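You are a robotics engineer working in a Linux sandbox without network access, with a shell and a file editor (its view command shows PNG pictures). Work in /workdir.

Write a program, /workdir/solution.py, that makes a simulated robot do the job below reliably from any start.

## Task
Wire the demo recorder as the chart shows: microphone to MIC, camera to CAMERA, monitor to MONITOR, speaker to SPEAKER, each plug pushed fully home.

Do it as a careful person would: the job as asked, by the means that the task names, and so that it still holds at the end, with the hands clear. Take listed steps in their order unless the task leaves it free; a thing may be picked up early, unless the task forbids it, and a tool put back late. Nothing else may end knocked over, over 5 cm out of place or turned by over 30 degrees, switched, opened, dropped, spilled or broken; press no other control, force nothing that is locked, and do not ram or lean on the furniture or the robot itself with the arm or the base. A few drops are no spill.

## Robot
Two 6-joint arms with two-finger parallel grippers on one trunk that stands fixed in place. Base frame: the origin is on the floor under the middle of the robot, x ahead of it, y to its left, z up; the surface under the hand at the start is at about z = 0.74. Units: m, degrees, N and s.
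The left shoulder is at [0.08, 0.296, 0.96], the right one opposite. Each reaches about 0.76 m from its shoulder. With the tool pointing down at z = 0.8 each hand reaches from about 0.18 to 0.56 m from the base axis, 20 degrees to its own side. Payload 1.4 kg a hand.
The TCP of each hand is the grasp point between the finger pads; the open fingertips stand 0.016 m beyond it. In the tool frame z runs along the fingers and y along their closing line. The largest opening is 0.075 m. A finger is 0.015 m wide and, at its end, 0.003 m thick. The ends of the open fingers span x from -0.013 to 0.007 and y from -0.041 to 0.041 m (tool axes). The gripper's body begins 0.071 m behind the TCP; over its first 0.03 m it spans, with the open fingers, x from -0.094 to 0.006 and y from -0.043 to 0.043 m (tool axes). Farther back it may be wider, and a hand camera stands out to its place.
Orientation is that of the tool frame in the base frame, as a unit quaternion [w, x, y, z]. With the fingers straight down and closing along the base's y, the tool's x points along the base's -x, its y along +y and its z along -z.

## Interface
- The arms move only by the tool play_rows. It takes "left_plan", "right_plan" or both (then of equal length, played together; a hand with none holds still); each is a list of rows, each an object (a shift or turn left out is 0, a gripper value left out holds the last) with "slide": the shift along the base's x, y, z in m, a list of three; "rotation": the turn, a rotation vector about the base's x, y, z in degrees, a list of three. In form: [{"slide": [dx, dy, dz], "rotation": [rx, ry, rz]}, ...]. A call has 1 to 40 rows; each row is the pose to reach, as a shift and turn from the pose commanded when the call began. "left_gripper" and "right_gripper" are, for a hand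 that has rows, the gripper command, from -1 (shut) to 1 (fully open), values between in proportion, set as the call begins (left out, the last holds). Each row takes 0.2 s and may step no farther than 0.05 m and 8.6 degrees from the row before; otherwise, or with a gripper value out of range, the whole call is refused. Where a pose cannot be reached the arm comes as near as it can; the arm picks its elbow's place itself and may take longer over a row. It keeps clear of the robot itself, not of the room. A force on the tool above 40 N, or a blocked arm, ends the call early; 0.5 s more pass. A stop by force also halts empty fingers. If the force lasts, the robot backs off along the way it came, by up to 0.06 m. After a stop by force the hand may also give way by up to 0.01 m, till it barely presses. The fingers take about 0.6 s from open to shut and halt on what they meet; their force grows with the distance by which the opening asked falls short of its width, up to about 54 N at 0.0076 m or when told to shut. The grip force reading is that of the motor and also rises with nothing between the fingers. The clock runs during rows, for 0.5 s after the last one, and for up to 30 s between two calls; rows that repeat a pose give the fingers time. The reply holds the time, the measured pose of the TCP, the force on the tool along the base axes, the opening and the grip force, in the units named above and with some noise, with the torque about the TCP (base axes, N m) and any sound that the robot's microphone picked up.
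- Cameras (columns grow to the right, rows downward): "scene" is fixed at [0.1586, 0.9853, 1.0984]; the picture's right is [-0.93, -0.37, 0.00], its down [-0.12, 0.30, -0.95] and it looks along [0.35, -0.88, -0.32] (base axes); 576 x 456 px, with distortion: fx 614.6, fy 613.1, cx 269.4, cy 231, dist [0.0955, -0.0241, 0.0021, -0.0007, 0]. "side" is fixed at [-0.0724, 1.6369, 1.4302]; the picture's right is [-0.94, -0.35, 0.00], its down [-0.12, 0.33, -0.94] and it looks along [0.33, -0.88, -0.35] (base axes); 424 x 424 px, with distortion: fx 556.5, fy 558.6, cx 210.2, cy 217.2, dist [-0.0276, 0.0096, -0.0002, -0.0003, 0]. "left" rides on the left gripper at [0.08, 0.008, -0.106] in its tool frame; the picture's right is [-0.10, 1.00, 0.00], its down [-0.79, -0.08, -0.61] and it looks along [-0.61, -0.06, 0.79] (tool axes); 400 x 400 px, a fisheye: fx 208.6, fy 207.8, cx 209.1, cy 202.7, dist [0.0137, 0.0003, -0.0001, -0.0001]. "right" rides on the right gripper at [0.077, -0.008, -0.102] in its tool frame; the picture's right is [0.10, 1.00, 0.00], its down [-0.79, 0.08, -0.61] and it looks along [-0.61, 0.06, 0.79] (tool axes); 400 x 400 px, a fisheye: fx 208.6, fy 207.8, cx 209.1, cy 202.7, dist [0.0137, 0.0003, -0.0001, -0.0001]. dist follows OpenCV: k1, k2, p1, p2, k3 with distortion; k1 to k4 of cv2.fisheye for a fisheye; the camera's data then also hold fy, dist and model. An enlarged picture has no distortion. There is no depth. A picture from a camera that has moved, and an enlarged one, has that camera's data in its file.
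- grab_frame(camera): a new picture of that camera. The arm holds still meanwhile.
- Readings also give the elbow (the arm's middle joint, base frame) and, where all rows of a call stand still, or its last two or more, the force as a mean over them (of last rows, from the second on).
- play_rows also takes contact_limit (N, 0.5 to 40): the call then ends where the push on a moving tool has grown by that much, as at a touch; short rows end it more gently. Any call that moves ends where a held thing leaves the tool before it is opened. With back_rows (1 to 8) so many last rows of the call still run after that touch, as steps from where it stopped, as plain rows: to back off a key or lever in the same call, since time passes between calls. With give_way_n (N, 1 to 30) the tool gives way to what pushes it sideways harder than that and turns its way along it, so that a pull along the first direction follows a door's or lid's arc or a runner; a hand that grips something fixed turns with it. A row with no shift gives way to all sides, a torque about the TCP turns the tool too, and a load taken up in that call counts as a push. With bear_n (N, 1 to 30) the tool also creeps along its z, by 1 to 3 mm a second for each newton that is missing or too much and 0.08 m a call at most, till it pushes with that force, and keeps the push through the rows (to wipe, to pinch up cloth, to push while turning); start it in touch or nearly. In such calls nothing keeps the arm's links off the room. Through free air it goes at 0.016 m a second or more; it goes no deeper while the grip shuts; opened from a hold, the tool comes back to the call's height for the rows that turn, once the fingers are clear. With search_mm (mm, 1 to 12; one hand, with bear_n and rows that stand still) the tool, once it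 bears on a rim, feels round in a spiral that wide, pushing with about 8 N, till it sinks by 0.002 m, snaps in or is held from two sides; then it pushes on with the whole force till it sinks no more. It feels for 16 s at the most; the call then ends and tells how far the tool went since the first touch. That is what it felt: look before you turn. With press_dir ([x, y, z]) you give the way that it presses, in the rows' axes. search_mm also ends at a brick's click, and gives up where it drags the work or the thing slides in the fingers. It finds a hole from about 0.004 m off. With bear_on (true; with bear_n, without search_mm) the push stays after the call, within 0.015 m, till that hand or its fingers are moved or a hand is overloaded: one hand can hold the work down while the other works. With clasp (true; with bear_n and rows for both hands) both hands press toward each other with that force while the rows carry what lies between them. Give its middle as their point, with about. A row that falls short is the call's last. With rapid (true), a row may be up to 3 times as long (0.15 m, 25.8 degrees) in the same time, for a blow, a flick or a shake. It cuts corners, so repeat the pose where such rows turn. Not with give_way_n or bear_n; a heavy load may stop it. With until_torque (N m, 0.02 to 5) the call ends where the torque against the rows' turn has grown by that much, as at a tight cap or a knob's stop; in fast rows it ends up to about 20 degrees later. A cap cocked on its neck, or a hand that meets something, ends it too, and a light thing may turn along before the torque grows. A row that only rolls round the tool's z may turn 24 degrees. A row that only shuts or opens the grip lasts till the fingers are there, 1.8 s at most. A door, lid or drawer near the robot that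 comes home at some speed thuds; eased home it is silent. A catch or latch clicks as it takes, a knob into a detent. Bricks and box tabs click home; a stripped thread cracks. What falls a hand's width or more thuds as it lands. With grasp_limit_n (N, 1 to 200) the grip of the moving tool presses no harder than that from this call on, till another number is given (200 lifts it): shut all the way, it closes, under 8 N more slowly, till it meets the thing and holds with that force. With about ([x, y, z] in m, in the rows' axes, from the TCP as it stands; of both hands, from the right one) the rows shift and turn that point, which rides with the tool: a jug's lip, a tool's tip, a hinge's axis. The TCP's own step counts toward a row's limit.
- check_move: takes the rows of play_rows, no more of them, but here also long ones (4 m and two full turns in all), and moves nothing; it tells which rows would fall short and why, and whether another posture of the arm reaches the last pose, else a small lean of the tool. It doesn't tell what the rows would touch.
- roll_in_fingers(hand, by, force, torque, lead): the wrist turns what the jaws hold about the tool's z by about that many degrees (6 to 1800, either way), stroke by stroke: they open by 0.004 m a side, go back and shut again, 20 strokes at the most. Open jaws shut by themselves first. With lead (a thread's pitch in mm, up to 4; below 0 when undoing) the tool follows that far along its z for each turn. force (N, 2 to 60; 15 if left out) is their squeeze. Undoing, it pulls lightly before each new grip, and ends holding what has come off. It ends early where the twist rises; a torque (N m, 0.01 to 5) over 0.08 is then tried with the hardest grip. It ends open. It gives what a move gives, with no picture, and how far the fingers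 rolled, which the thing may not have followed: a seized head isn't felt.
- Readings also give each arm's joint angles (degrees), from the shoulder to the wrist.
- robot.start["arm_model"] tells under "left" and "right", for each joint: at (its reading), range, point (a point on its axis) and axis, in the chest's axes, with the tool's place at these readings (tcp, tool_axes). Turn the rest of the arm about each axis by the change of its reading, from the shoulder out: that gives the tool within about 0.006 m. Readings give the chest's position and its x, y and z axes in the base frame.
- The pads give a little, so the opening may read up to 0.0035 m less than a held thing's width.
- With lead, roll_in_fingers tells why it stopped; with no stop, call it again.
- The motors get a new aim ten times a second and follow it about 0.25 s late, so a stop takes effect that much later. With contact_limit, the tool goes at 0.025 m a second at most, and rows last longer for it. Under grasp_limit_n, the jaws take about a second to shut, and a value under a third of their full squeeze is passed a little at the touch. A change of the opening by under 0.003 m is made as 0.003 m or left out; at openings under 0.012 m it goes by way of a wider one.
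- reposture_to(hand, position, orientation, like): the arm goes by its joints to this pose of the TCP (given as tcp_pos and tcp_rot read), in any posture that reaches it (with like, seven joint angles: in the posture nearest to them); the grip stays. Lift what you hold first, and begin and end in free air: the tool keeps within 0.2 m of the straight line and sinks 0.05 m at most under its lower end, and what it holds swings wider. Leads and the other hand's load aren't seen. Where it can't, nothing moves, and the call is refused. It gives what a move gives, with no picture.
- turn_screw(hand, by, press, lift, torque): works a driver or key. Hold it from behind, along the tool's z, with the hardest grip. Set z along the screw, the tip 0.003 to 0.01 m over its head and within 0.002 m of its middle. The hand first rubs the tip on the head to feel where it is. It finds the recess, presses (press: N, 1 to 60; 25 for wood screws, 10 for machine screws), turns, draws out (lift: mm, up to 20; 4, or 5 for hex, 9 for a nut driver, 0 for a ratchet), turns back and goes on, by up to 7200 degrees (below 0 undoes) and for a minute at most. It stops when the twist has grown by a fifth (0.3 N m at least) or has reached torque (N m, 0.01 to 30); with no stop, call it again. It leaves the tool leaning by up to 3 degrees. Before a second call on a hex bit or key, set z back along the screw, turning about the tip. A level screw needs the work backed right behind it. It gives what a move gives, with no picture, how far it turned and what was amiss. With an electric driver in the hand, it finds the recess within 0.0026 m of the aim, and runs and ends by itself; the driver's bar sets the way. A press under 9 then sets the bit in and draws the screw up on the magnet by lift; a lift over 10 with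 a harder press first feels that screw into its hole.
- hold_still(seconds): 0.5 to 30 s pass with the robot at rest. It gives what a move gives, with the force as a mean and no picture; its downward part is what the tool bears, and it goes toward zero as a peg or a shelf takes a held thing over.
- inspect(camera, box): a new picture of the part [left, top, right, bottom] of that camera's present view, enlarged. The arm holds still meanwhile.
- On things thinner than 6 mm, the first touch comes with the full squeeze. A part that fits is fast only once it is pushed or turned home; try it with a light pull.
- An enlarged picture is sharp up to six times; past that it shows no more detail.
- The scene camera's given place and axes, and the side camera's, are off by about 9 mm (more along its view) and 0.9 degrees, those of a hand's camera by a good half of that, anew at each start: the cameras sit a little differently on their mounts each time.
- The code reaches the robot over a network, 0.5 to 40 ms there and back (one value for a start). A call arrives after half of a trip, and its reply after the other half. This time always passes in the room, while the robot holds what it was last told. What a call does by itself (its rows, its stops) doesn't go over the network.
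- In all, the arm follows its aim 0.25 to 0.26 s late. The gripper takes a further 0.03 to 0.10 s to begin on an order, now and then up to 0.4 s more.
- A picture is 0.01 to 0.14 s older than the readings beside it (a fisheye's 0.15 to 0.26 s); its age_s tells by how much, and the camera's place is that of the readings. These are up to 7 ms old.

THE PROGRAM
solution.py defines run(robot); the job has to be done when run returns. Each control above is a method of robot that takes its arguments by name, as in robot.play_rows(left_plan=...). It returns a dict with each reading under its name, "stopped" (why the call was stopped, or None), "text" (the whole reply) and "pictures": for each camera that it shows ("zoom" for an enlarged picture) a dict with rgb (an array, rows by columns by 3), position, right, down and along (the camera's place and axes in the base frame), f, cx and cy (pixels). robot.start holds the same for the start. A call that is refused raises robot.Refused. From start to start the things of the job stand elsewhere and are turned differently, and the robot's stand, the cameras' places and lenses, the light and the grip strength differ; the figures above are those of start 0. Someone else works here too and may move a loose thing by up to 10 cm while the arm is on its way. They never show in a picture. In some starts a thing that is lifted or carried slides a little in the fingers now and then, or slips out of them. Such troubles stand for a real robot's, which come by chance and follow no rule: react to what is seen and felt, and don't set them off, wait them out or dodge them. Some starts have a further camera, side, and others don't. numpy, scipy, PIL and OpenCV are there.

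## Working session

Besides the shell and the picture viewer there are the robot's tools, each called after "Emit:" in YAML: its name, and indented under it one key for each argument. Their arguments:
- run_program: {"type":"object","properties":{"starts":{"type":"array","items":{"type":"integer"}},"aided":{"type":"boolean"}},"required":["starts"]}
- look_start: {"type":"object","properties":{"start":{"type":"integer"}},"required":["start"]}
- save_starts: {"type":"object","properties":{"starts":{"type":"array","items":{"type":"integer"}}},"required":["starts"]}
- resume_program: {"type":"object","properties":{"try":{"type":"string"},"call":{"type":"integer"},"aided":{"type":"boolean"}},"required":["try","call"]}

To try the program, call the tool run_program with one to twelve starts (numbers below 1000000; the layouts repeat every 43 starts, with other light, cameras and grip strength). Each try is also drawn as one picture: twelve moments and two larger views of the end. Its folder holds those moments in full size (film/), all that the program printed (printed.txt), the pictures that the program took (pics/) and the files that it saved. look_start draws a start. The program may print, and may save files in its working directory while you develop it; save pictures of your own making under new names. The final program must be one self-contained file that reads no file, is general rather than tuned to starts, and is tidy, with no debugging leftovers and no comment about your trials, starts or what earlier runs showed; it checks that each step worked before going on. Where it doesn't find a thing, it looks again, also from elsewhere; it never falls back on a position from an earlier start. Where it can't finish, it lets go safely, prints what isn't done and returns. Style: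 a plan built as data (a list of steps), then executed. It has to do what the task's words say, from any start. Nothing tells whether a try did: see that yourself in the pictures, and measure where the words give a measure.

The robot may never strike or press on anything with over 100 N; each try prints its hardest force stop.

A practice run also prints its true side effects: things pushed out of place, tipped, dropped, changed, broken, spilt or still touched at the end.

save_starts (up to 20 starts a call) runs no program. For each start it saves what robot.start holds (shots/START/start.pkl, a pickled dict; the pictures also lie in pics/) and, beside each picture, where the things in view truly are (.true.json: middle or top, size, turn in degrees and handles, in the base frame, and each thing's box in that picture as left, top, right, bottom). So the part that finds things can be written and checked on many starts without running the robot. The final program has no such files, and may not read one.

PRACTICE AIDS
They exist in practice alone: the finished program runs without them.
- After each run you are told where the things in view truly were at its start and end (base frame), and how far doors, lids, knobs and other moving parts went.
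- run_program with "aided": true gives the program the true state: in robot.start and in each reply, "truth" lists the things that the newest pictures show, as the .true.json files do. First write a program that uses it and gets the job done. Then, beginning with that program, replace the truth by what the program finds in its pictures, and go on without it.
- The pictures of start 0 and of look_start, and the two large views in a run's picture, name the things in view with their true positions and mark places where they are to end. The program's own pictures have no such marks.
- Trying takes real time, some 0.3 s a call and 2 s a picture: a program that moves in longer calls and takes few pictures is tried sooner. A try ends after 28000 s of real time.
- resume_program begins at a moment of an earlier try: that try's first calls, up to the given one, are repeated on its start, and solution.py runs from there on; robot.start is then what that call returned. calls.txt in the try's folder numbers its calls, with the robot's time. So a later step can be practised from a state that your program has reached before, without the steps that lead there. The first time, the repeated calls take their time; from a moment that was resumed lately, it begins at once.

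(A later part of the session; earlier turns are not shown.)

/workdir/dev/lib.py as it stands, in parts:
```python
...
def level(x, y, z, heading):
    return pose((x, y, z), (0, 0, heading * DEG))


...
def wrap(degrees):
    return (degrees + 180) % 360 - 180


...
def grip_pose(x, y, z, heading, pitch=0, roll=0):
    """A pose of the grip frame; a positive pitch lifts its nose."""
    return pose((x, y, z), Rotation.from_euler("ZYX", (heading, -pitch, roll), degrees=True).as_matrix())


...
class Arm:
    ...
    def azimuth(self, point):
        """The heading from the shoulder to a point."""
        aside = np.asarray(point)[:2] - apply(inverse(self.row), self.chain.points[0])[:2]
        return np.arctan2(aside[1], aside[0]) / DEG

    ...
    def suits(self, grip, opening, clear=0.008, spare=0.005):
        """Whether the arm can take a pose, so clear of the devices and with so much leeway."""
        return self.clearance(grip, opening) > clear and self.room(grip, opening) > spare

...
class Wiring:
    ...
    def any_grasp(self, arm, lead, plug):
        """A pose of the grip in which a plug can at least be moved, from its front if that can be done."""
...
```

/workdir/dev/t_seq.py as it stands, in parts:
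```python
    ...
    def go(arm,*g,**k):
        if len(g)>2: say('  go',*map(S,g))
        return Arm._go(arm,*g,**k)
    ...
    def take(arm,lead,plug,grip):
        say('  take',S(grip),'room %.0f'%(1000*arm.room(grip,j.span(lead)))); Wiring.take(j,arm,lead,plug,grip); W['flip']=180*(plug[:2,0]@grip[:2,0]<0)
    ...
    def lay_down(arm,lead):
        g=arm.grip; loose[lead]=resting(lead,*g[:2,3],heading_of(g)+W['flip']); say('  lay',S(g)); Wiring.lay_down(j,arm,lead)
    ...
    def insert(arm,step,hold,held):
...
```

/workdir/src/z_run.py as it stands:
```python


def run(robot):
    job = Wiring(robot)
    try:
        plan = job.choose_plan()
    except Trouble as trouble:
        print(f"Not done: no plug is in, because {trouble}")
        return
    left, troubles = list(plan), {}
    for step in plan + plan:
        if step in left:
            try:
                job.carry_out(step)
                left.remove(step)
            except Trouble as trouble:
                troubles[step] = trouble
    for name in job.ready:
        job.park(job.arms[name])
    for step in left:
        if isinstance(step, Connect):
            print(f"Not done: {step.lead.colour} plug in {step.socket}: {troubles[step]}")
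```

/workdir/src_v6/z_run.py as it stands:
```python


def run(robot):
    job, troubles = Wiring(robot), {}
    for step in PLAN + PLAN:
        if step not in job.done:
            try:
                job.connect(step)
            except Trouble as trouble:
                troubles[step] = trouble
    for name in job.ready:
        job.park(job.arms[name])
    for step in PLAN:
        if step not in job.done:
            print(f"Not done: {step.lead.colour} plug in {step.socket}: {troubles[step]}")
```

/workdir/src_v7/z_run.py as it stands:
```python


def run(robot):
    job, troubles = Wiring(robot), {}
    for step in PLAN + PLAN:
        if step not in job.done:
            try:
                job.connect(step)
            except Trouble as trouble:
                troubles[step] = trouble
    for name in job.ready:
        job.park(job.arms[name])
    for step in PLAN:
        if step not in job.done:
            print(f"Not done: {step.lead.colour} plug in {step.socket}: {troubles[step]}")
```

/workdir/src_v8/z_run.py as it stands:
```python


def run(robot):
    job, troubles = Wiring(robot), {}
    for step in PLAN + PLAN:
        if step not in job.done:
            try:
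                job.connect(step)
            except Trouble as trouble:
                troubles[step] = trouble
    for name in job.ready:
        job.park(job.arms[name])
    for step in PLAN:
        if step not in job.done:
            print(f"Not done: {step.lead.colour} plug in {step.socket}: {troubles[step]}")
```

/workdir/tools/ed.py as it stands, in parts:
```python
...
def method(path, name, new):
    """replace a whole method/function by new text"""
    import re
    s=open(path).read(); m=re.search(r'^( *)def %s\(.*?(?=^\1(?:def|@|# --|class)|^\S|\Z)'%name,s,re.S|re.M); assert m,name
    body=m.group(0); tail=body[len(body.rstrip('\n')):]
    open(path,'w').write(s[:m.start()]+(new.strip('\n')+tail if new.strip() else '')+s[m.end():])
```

```bash
cd /workdir && cat > /tmp/e9.py <<'E'
import sys,re; sys.path.insert(0,'/workdir/tools')
from ed import *
method(J,'lay_out','''
    def lay_out(self, arm, lead, plug, places, heading):
        """Takes a plug so that its cable leaves at about this heading, hangs that at these places, and lays it down."""
        grip, way = self.any_grasp(arm, lead, plug), []
        from_behind = plug[:2, 0] @ grip[:2, 0] > 0
        for place in places:
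            ahead = arm.azimuth(place)
            poses = (grip_pose(*place, ahead, lean) @ level(0, 0, 0, share * wrap(heading + 180 * from_behind - ahead))
                     @ grip_pose(0.04 if from_behind else -0.04, 0, 0, 0, -24)
                     for lean in range(0, 61, 12) for share in (1, 0.75, 0.5, 0))
            way += itertools.islice((one for one in poses if arm.suits(one, lead.body[0], 0.014, 0.012)), 1)
        self.take(arm, lead, plug, grip)
        arm.go(*way, stride=0.016)
        self.lay_down(arm, lead)
''')
E
python3 /tmp/e9.py && tools/build.sh src/z_run.py dev/trace.py; cd dev; export OMP_NUM_THREADS=1; sed -i 's/with mp.Pool(8) as Pl: print(.*/[print(dry((s,k,False)),flush=True) for k in range(*eval(sys.argv[1])) for s in (10,15,39)]/' t_seq.py; python3 t_seq.py 39 0 | head -22; time python3 t_seq.py 1,7
```

```text
39/0   park right (-620 -501 210|-65 -32 0)
  tips (-130 20 70|0 -32 0)
fetch red
  park right (-623 -500 210|-65 -32 0)
  look (-63 244 140|0 -32 0) at (-83 244 7|172 0 0)
  take (-77 243 9|140 -24 20) room 9
  go (-33 284 140|90 -24 0) (30 284 230|90 -24 0) (39 284 373|81 -17 -25) (-41 284 375|82 -16 -24) (-17 0 366|44 -27 -26) (-90 -305 302|-3 -19 -25) (-90 -235 211|3 -22 -13) (-104 -130 110|50 -24 0) (-105 -29 40|51 -24 0)
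  lay (-105 -29 40|51 -24 0)
  look (-85 -29 100|0 -32 0) at (-105 -29 7|51 0 0)
  cpu 6
microphone
  park right (-623 -500 210|-65 -32 0)
  look (-85 -29 100|0 -32 0) at (-105 -29 7|51 0 0)
  take (-106 -30 5|51 -22 0) room 59
  go (-47 0 85|57 -32 0) (-47 255 85|95 -32 0) (-47 255 85|30 -25 0) (-70 230 60|0 -43 0)
  front (-70 230 60|0 -43 0) (-22, 0.002, 0.011) -6 0 0 -12 0 0 room 14.1
microphone:-22
  check (-60 255 95|0 -18 0)
  check (-60 255 95|0 -18 0)
  again (-15, 0.009, 0) room 8.2
  check (-60 255 95|0 -18 0)
  cpu 1
10/1 microphone:-22; FAIL fetch grey the way is not free fetch/lay_out/go/go; noway (-104 -323 100|35 -32 0)>(-119 -328 36|-95 0 0) [ 25.  66.  30.  83.  90. 105.]; FAIL speaker no way leads there connect/take/take/travel/travel
15/1 microphone:-22; FAIL fetch grey the way is not free fetch/lay_out/go/go; noway (-104 -323 100|35 -32 0)>(-119 -328 36|-95 0 0) [ 25.  67.  30.  83.  90. 105.]; FAIL speaker no way leads there connect/take/take/travel/travel
39/1 microphone:-22; FAIL fetch grey the way is not free fetch/lay_out/go/go; noway (-104 -323 100|35 -32 0)>(-119 -328 36|-95 0 0) [ 25.  66.  30.  83.  90. 105.]; FAIL speaker no way leads there connect/take/take/travel/travel
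10/2 microphone:-22; FAIL fetch grey the way is not free fetch/lay_out/go/go; noway (-104 -323 100|35 -32 0)>(-119 -328 36|-95 0 0) [ 25.  66.  30.  83.  90. 105.]; FAIL speaker no way leads there connect/take/take/travel/travel
15/2 microphone:-22; FAIL fetch grey the way is not free fetch/lay_out/go/go; noway (-104 -323 100|35 -32 0)>(-119 -328 36|-95 0 0) [ 25.  67.  30.  83.  90. 105.]; FAIL speaker no way leads there connect/take/take/travel/travel
39/2 microphone:-22; FAIL fetch grey the way is not free fetch/lay_out/go/go; noway (-104 -323 100|35 -32 0)>(-119 -328 36|-95 0 0) [ 25.  66.  30.  83.  90. 105.]; FAIL speaker no way leads there connect/take/take/travel/travel
10/3 microphone:-22; FAIL fetch grey the way is not free fetch/lay_out/go/go; noway (-104 -323 100|35 -32 0)>(-119 -328 36|-95 0 0) [ 25.  66.  30.  83.  90. 105.]; FAIL speaker no way leads there connect/take/take/travel/travel
15/3 microphone:-22; FAIL fetch grey the way is not free fetch/lay_out/go/go; noway (-104 -323 100|35 -32 0)>(-119 -328 36|-95 0 0) [ 25.  67.  30.  83.  90. 105.]; FAIL speaker no way leads there connect/take/take/travel/travel
39/3 microphone:-22; FAIL fetch grey the way is not free fetch/lay_out/go/go; noway (-104 -323 100|35 -32 0)>(-119 -328 36|-95 0 0) [ 25.  66.  30.  83.  90. 105.]; FAIL speaker no way leads there connect/take/take/travel/travel
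10/4 microphone:-22; FAIL fetch grey the way is not free fetch/lay_out/go/go; noway (-104 -323 100|35 -32 0)>(-119 -328 36|-95 0 0) [ 25.  66.  30.  83.  90. 105.]; FAIL speaker no way leads there connect/take/take/travel/travel
15/4 microphone:-22; FAIL fetch grey the way is not free fetch/lay_out/go/go; noway (-104 -323 100|35 -32 0)>(-119 -328 36|-95 0 0) [ 25.  67.  30.  83.  90. 105.]; FAIL speaker no way leads there connect/take/take/travel/travel
39/4 microphone:-22; FAIL fetch grey the way is not free fetch/lay_out/go/go; noway (-104 -323 100|35 -32 0)>(-119 -328 36|-95 0 0) [ 25.  66.  30.  83.  90. 105.]; FAIL speaker no way leads there connect/take/take/travel/travel
10/5 microphone:-22; FAIL fetch grey the way is not free fetch/lay_out/go/go; noway (-104 -323 100|35 -32 0)>(-119 -328 36|-95 0 0) [ 25.  66.  30.  83.  90. 105.]; FAIL speaker no way leads there connect/take/take/travel/travel
15/5 microphone:-22; FAIL fetch grey the way is not free fetch/lay_out/go/go; noway (-104 -323 100|35 -32 0)>(-119 -328 36|-95 0 0) [ 25.  67.  30.  83.  90. 105.]; FAIL speaker no way leads there connect/take/take/travel/travel
39/5 microphone:-22; FAIL fetch grey the way is not free fetch/lay_out/go/go; noway (-104 -323 100|35 -32 0)>(-119 -328 36|-95 0 0) [ 25.  66.  30.  83.  90. 105.]; FAIL speaker no way leads there connect/take/take/travel/travel
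10/6 microphone:-22; FAIL fetch grey the way is not free fetch/lay_out/go/go; noway (-104 -323 100|35 -32 0)>(-119 -328 36|-95 0 0) [ 25.  66.  30.  83.  90. 105.]; FAIL speaker no way leads there connect/take/take/travel/travel
15/6 microphone:-22; FAIL fetch grey the way is not free fetch/lay_out/go/go; noway (-104 -323 100|35 -32 0)>(-119 -328 36|-95 0 0) [ 25.  67.  30.  83.  90. 105.]; FAIL speaker no way leads there connect/take/take/travel/travel
39/6 microphone:-22; FAIL fetch grey the way is not free fetch/lay_out/go/go; noway (-104 -323 100|35 -32 0)>(-119 -328 36|-95 0 0) [ 25.  66.  30.  83.  90. 105.]; FAIL speaker no way leads there connect/take/take/travel/travel
real	6m45.194s
user	6m44.108s
sys	0m0.136s
```

```bash
cd /workdir; wc -l src/*.py; cat src/c_arm.py
```

```text
  213 src/a_geometry.py
  152 src/b_panels.py
  381 src/c_arm.py
  183 src/d_plugs.py
  669 src/e_job.py
   22 src/z_run.py
 1620 total


# ---------------------------------------------------------------- an arm, its camera and its calibration

FULL_OPENING = 0.075
TILT = 32
# The grip frame sits where the fingertips hold a plug, x along the plug; the tool leans forward over it.
TOOL_IN_GRIP = pose(turn=(0, -TILT * DEG, 0)) @ pose(turn=np.diag([-1.0, 1, -1])) @ pose((0, 0, -0.012))
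GRIP_IN_TOOL = inverse(TOOL_IN_GRIP)
FRICTION = np.array([0.37, 0.38, 0.36, 0.63, 0.63, 0.6]) * DEG
FRICTION_PER_LOAD = 0.1 * DEG
STIFFNESS = np.array([80, 80, 80, 10, 10, 10])
STAND_TOP = ((-0.3, 0.16), (-0.43, 0.43), (0, 0.857))
FINGERTIP = np.array([0.005, 0.0015, 0.016])
# Changes to a pose that can't be taken, least first: ahead, up, share of the turn to the arm's own heading, pitch.
CHANGES = sorted(itertools.product((0, 0.015, 0.03, 0.045, -0.03, -0.06), (0, 0.025, 0.05), (0, 0.2, 0.5, 1),
                                   (0, -8, -16, -28, 12, 24, 40, 56)),
                 key=lambda change: np.abs(change) @ (35, 45, 3, 0.06))

# Calibration: stand (shift, turn), joint offsets, joint sag, camera mount (shift, turn), play (shift, turn).
STAND, OFFSETS, SAG, MOUNT, PLAY = (slice(k, k + 6) for k in range(0, 30, 6))
CALIBRATION_MEAN = np.r_[np.zeros(12), np.array([0, 0.04, 0.04, 0.6, 0.3, 0]) * DEG, np.zeros(12)]
CALIBRATION_SPREAD = np.r_[0.03, 0.03, 0.008, np.array([1.0, 1.2, 4]) * DEG,
                           np.array([0.1, 1.5, 1.5, 2.5, 2.5, 2.5]) * DEG,
                           np.array([0.01, 0.08, 0.08, 0.4, 0.7, 0.01]) * DEG,
                           0.005, 0.005, 0.01, np.full(3, 0.55 * DEG),
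                           np.full(3, 0.0008), np.full(3, 0.25 * DEG)]
BENT_SPREAD = np.r_[np.full(3, 0.005), np.full(3, 1.5 * DEG)]


def grip_pose(x, y, z, heading, pitch=0, roll=0):
    """A pose of the grip frame; a positive pitch lifts its nose."""
    return pose((x, y, z), Rotation.from_euler("ZYX", (heading, -pitch, roll), degrees=True).as_matrix())


def hand_solids(opening, margin):
    """Convex solids, in the tool frame, that enclose the fingers and the gripper's body."""
    inner = opening / 2 - margin
    sections = ((0.016 + margin, -0.0055, 0.0065, 0.003), (-0.023, -0.043, 0.007, 0.016),
                (-0.037, -0.062, 0.007, 0.022), (-0.048, -0.095, 0.007, 0.026), (-0.07, -0.095, 0.007, 0.03))
    rings = [corners((front - margin, back + margin), (inner, inner + thickness + 2 * margin), (z,))
             for z, front, back, thickness in sections]
    fingers = [np.vstack(pair) * (1, side, 1) for side in (1, -1) for pair in zip(rings, rings[1:])]
    slices = np.linspace(-0.06, 0.06, 5)
    return fingers + [corners((-0.094, 0.012 + margin), ys, (-0.2, -0.062 + margin)) for ys in zip(slices, slices[1:])]


@functools.lru_cache(None)
def hand_points(opening):
    """Points all over the hand, its wrist and its camera, in the tool frame."""
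    solids = hand_solids(opening, 0.0)[:8] + [corners((-0.094, 0.006), (-0.045, 0.045), (-0.1, -0.062)),
                                              corners((-0.08, -0.008), (-0.036, 0.036), (-0.24, -0.1)),
                                              corners((0.065, 0.1), (-0.025, 0.025), (-0.125, -0.09))]
    shares = np.linspace(0, 1, 5)[:, None, None, None]
    points = [(solid[:, None] * shares + solid * (1 - shares)).reshape(-1, 3) for solid in solids]
    points = np.vstack(points)
    return points[np.unique(np.round(points / 0.008), axis=0, return_index=True)[1]]


def find_fingertip(view, tool, opening, side):
    """Pixel of one fingertip in an enlarged picture that shows it against the bench, or None."""
    tip = apply(tool, (FINGERTIP + (0, opening / 2, 0)) * (1, side, 1))
    outward = unit(view.project(tip + 0.01 * tool[:3, 2]) - view.project(tip))
    image = cv2.GaussianBlur(view.rgb, (0, 0), 1.2)
    reach = np.dstack(np.meshgrid(*map(np.arange, view.size))) @ outward
    bench = np.median(image[reach > np.percentile(reach, 70), 0])
    dark = cv2.morphologyEx(np.uint8(image[..., 0] < 0.62 * bench), cv2.MORPH_OPEN, np.ones((3, 3)))
    count, labels = cv2.connectedComponents(dark)
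    sizes = np.bincount(labels[reach < np.percentile(reach, 25)], minlength=count)[1:]
    if not sizes.size or not 0.03 < (labels == 1 + sizes.argmax()).mean() < 0.6:
        return None
    finger = labels == 1 + sizes.argmax()
    millimetre = view.focal[0] * 0.001 / view.local(tip)[2]
    end = reach[finger].max()
    nose = np.argwhere(finger & (reach > end - 1.5 * millimetre))[:, ::-1]
    if nose.min() < 3 or nose.max() > view.size[0] - 4 or np.ptp(nose[:, 0]) > 7 * millimetre:
        return None
    middle = nose.mean(0)
    return middle + outward * (end - middle @ outward)


class Arm:
    """One arm: where it truly is in the row frame, how to get it somewhere, and what its camera sees."""

    def __init__(self, robot, readings, name, obstacles):
        self.robot, self.readings, self.name, self.obstacles = robot, readings, name, obstacles
        self.side = 1 if name == "left" else -1
        self.chain = Chain(readings["arm_model"][name],
                           pose(readings["chest position"], np.array(readings["chest axes"]).T))
        self.assume(np.eye(4))
        self.camera = inverse(self.tool_read) @ View(readings["pictures"][name]).read
        self.aim, self.lead, self.sag = self.joints, np.zeros(6), np.zeros(6)
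        self.heard_snap = False

    # -- readings

    def reading(self, what):
        return np.array(self.readings[f"{self.name}_{what}"], float)

    @property
    def opening(self):
        return float(self.reading("width"))

    @property
    def tool_read(self):
        return pose(self.reading("tcp_pos"), Rotation.from_quat(np.roll(self.reading("tcp_rot"), -1)).as_matrix())

    @property
    def joints(self):
        return self.chain.solve(self.tool_read, self.reading("joint angles")[self.chain.used] * DEG)[0]

    @property
    def grip(self):
        """True pose of the grip frame."""
        return self.model(self.joints)(self.state) @ GRIP_IN_TOOL

    # -- calibration

    def assume(self, row):
        """Begins the calibration anew, from a guess of the row frame's pose in the base frame."""
        self.row, self.state, self.covariance = row, CALIBRATION_MEAN.copy(), np.diag(CALIBRATION_SPREAD ** 2)

    def model(self, joints):
        """The true pose of the tool at these joint readings, as a function of the calibration."""
        load, shoulder = self.chain.load(joints), pose(self.chain.points[0])
        before, after = inverse(self.row) @ shoulder, inverse(shoulder)

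        def tool(state):
            bent = self.chain.forward(joints + state[OFFSETS] + state[SAG] * load)[0]
            return before @ pose(*state[STAND].reshape(2, 3)) @ after @ bent @ pose(*state[PLAY].reshape(2, 3))
        return tool

    def mount(self, state):
        """Pose of the camera in the tool frame."""
        return self.camera @ pose(*state[MOUNT].reshape(2, 3))

    def camera_model(self, view):
        joints = self.chain.solve(view.read @ inverse(self.camera), self.joints)[0]
        tool = self.model(joints)
        return lambda state: tool(state) @ self.mount(state)

    def forget_play(self, before):
        """After a move the play in the joints has settled anew, the more so the longer the move was."""
        step = gap(self.tool_read, before)
        keep = np.ones(len(self.state))
        keep[PLAY] = 0.93 * np.exp(-np.linalg.norm(step[:3]) / 0.15 - np.linalg.norm(step[3:]) / 0.7)
        self.state = self.state * keep
        self.covariance = self.covariance * np.outer(keep, keep) + np.diag((1 - keep ** 2) * CALIBRATION_SPREAD ** 2)

    def register(self, view, search=0.005, least=4, bent=False):
        """Refines the calibration on the lettering in a picture; True if enough of that was seen.

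        An arm that pushes, or is stretched far, may be `bent` well beyond its usual play.
        """
        camera, state, prior = self.camera_model(view), self.state.copy(), self.covariance.copy()
        prior[PLAY, PLAY] += bent * np.diag(BENT_SPREAD ** 2)
        view.frame = camera(state)
        hidden = self.hidden(view, 0.0)
        if search > 0.008:
            state[:3] -= self.row[:3, :3] @ common_shift(view, search, hidden)[1]
        for radius in (0.012, 0.007, 0.004) if search > 0.008 else (search,):
            view.frame = camera(state)
            found = sight_marks(view, radius, hidden)
            if len(found) < least:
                break
            state, covariance = fit(lambda trial: sighting_errors(camera(trial), found).ravel(),
                                    self.state, prior, state)
        agreed = (np.linalg.norm(sighting_errors(camera(state), found), axis=1) < 3).sum() if found else 0
        good = agreed >= max(least, 0.6 * len(found))
        if good:
            self.state, self.covariance = state, covariance
        view.frame = camera(self.state)
        return good

    def locate(self, search=0.005):
        """Takes a picture to make sure of where the hand is; True if the lettering told that."""
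        view = self.look()
        return self.register(view, search) or self.register(view, 0.03, 9, bent=True)

    def grip_under_load(self, search):
        """Pose of the grip while it pushes and the arm bends, from a picture; None if too little is seen."""
        saved = self.state, self.covariance
        grip = self.grip if self.register(self.look(), search, bent=True) else None
        self.state, self.covariance = saved
        return grip

    def calibrate_fingertips(self):
        """Refines the camera's mount on the two open fingertips; True if both were seen where they can be."""
        found = []
        for side in (1, -1):
            tip = (FINGERTIP + (0, self.opening / 2, 0)) * (1, side, 1)
            view = self.zoom(apply(self.grip @ TOOL_IN_GRIP, tip), 0.024)
            pixel = find_fingertip(view, view.frame @ inverse(self.mount(self.state)), self.opening, side)
            if pixel is None:
                return False
            found.append(Sighting(tip, unit(np.r_[(pixel - view.centre) / view.focal, 1]), 0.002))
        state, covariance = fit(lambda trial: sighting_errors(self.mount(trial), found).ravel(),
                                self.state, self.covariance, outlier=100)
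        change = (state - self.state)[MOUNT]
        if change @ np.linalg.solve(self.covariance[MOUNT, MOUNT], change) > 30:
            return False
        self.state, self.covariance = state, covariance
        return True

    # -- pictures

    def placed(self, picture):
        view = View(picture)
        view.frame = self.camera_model(view)(self.state)
        return view

    def look(self):
        return self.placed(self.robot.grab_frame(camera=self.name)["pictures"][self.name])

    def zoom(self, point, radius):
        """An enlarged picture of a ball about a point."""
        lens = View(self.readings["pictures"][self.name])
        lens.frame = self.grip @ TOOL_IN_GRIP @ self.mount(self.state)
        half = np.clip(lens.focal[0] * radius / np.linalg.norm(lens.local(point)), 24, 120)
        x, y = np.clip(lens.project(point), half + 1, lens.size - half - 1)
        box = [int(round(edge)) for edge in (x - half, y - half, x + half, y + half)]
        return self.placed(self.robot.inspect(camera=self.name, box=box)["pictures"]["zoom"])

    def hidden(self, view, margin):
        """Mask of the pixels that the hand itself covers in its own picture."""
        tool = view.frame @ inverse(self.mount(self.state))
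        return view.cover(apply(tool, solid) for solid in hand_solids(self.opening, margin))

    # -- motion

    def joints_for(self, grip, joints):
        """Joint readings, near to these, at which the grip truly has this pose, and by how much (m) they miss it."""
        for _ in range(2):
            error = inverse(self.model(joints)(self.state) @ inverse(self.chain.forward(joints)[0]))
            joints, miss = self.chain.solve(error @ grip @ TOOL_IN_GRIP, joints)
        return joints, miss

    def command(self, call, **arguments):
        before = self.tool_read
        reply = call(**arguments)
        self.readings.update({key: value for key, value in reply.items() if key != "pictures"})
        self.forget_play(before)
        return reply

    def play(self, rows, opening=None, **options):
        if opening is not None:
            options[f"{self.name}_gripper"] = float(np.clip(2 * opening / FULL_OPENING - 1, -1, 1))
        plan = [{"slide": row[:3].tolist(), "rotation": (row[3:] / DEG).tolist()} for row in rows]
        return self.command(self.robot.play_rows, **{f"{self.name}_plan": plan}, **options)

    def follow(self, targets, rest=2, **options):
        """Sends the motors through these aims (joint angles), with what the arm sags added."""
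        aims = [self.chain.forward(self.aim)[0]]
        for target in targets:
            before, self.aim = self.aim, target + self.sag
            step = gap(self.chain.forward(self.aim)[0], aims[-1])
            parts = int(max(np.linalg.norm(step[:3]) / 0.042, np.linalg.norm(step[3:]) / (7.8 * DEG))) + 1
            aims += [self.chain.forward(aim)[0] for aim in np.linspace(before, self.aim, parts + 1)[1:]]
        aims += aims[-1:] * rest
        while len(aims) > 1:
            count = next((k for k in range(2, len(aims)) if k > 40
                          or np.linalg.norm(gap(aims[k], aims[0])[3:]) > 150 * DEG), len(aims))
            reply = self.play([gap(goal, aims[0]) for goal in aims[1:count]], **options)
            self.heard_snap |= "snap" in reply["text"]
            if reply["stopped"] or "out of reach" in reply["text"]:
                self.aim, self.lead = self.joints, np.zeros(6)
                raise Trouble(f"the {self.name} arm was stopped: {reply['stopped'] or 'out of reach'}")
            aims = aims[count - 1:]

    def led(self, path):
        """Aims for a list of joint readings: each joint is led by its friction in the way that it moves."""
        anchor, aims = self.joints, []
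        friction = FRICTION + FRICTION_PER_LOAD * np.abs(self.chain.load(path[-1]))
        for joints in path:
            moving = np.abs(joints - anchor) > 0.08 * DEG
            self.lead = np.where(moving, np.sign(joints - anchor) * friction, self.lead)
            anchor = np.where(moving, joints, anchor)
            aims.append(anchor + self.lead)
        return aims

    def drive(self, path, touching=False, **options):
        """Follows a list of joint readings; where it ends in free air, it notes how much the arm sags there."""
        self.follow(self.led(path), **options)
        if not touching and np.abs(self.joints - path[-1]).max() < 3 * DEG:
            self.sag = self.sag + 0.85 * (path[-1] - self.joints)

    def strain(self, point, force):
        """How far the aim has to lie beyond the joints for this force (row frame) at a point of the hand."""
        _, points, axes = self.chain.forward(self.joints)
        to_read = self.tool_read @ GRIP_IN_TOOL @ inverse(self.grip)
        return np.cross(axes, apply(to_read, point) - points) @ to_read[:3, :3] @ force / STIFFNESS

    def relax(self):
        self.follow([self.joints])
        self.lead = np.zeros(6)

    def azimuth(self, point):
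        """The heading from the shoulder to a point."""
        aside = np.asarray(point)[:2] - apply(inverse(self.row), self.chain.points[0])[:2]
        return np.arctan2(aside[1], aside[0]) / DEG

    def numbers(self, grip):
        """The arguments of grip_pose for a pose, with the heading that lies within the wrist's half turn."""
        heading, dip, roll = Rotation.from_matrix(grip[:3, :3]).as_euler("ZYX", degrees=True)
        ahead = self.azimuth(grip[:3, 3])
        return np.r_[grip[:3, 3], ahead + wrap(heading - ahead), -dip, roll]

    def clearance(self, grip, opening):
        """Distance from the hand to the devices and the plugs in them."""
        return distance_to(self.obstacles, apply(grip @ TOOL_IN_GRIP, hand_points(round(opening, 3))))

    def leeway(self, joints, opening):
        """How far (m) a posture keeps from the robot's own body and from the ends of the joints."""
        tool, hand = self.chain.forward(joints)[0], hand_points(round(opening, 3))
        camera = apply(tool @ self.camera, [(0, 0, -0.02)])
        *aside, up = camera[0] - self.chain.points[0]
        return min(distance_to([STAND_TOP], apply(tool, hand[hand[:, 0] < 0.05])),
                   distance_to([STAND_TOP], camera) - 0.016,
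                   np.hypot(*aside) - np.interp(up, (-0.03, 0.01), (0.065, 0.08)),
                   np.linalg.norm((tool[:3, 3] - self.chain.points[0])[:2]) - 0.115,
                   0.3 * (np.minimum(joints - self.chain.limits[:, 0], self.chain.limits[:, 1] - joints).min() - DEG),
                   0.1 * (joints[2] - 20 * DEG))

    def room(self, grip, opening):
        """The leeway of the posture for a pose; far below zero if there is none."""
        joints, miss = self.joints_for(grip, self.chain.facing(apply(self.row, grip[:3, 3])))
        return self.leeway(joints, opening) if miss < 0.0005 else -1

    def suits(self, grip, opening, clear=0.008, spare=0.005):
        """Whether the arm can take a pose, so clear of the devices and with so much leeway."""
        return self.clearance(grip, opening) > clear and self.room(grip, opening) > spare

    def nearest(self, x, y, z, heading, pitch, opening=FULL_OPENING):
        """The pose that suits the arm with the least change from the one wished for."""
        turn = wrap(self.azimuth((x, y)) - heading)
        for ahead, up, share, lean in CHANGES:
            grip = grip_pose(x + ahead, y, z + up, heading + share * turn, pitch + lean)
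            if self.suits(grip, opening):
                return grip
        raise Trouble(f"the {self.name} arm can't get there")

    def route(self, goals, stride=0.024, margin=0.012, spare=-0.004, opening=None):
        """Joint readings along straight lines through these poses, eased at the end; None if the way is not free."""
        stops, path, opening = [self.numbers(self.grip)], [self.joints], opening or self.opening
        margin = min(margin, *(self.clearance(grip, opening) - 0.002 for grip in (self.grip, goals[-1])))
        spare = min(spare, self.leeway(path[0], opening) - 0.002, max(self.room(goals[-1], opening) - 0.002, -0.004))
        for goal in map(self.numbers, goals):
            length = max(np.linalg.norm((goal - stops[-1])[:3]), 0.27 * DEG * np.linalg.norm((goal - stops[-1])[3:]))
            stops += list(np.linspace(stops[-1], goal, int(length / stride) + 2)[1:])
        if length > 0.008:
            stops[-1:] = [stops[-2] + share * (stops[-1] - stops[-2]) for share in (0.6, 0.9, 1)]
        for grip in (grip_pose(*stop) for stop in stops[1:]):
            joints, miss = self.joints_for(grip, path[-1])
            if miss > 0.0005 or self.clearance(grip, opening) < margin or self.leeway(joints, opening) < spare:
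                return None
            path.append(joints)
        return path[1:]

    def go(self, *goals, stride=0.024, opening=None, touching=False):
        path = self.route(goals, stride, opening=opening)
        if path is None:
            raise Trouble("the way is not free")
        self.drive(path, touching, opening=opening)

    def travel(self, goal, opening=None):
        """Goes to a pose by way of the free air over the bench."""
        start, end = self.numbers(self.grip), self.numbers(goal)
        middle = (start + end) / 2
        detours = [[]] + [[np.r_[x, stop[1:4], pitch, 0] for stop in stops] for x, pitch, stops in (
            (-0.13, -20, [middle]), (-0.08, -10, [middle]), (-0.13, -20, [start, end]), (-0.06, -30, [middle]),
            (-0.06, -30, [start, end]))]
        for spare, height, vias in itertools.product((0.005, -0.002), (0.075, 0.11, 0.16, 0.21), detours):
            stops = [np.r_[stop[:2], max(stop[2], height), stop[3:]] for stop in (start, *vias, end)]
            goals = [grip_pose(*stop) for stop in stops[int(start[2] >= height):]] + [goal] * int(end[2] < height)
            path = self.route(goals, spare=spare, opening=opening)
            if path is not None:
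                return self.drive(path, opening=opening)
        raise Trouble("no way leads there")

    def set_opening(self, opening, **options):
        self.play([np.zeros(6)] * 4, opening, **options)
```

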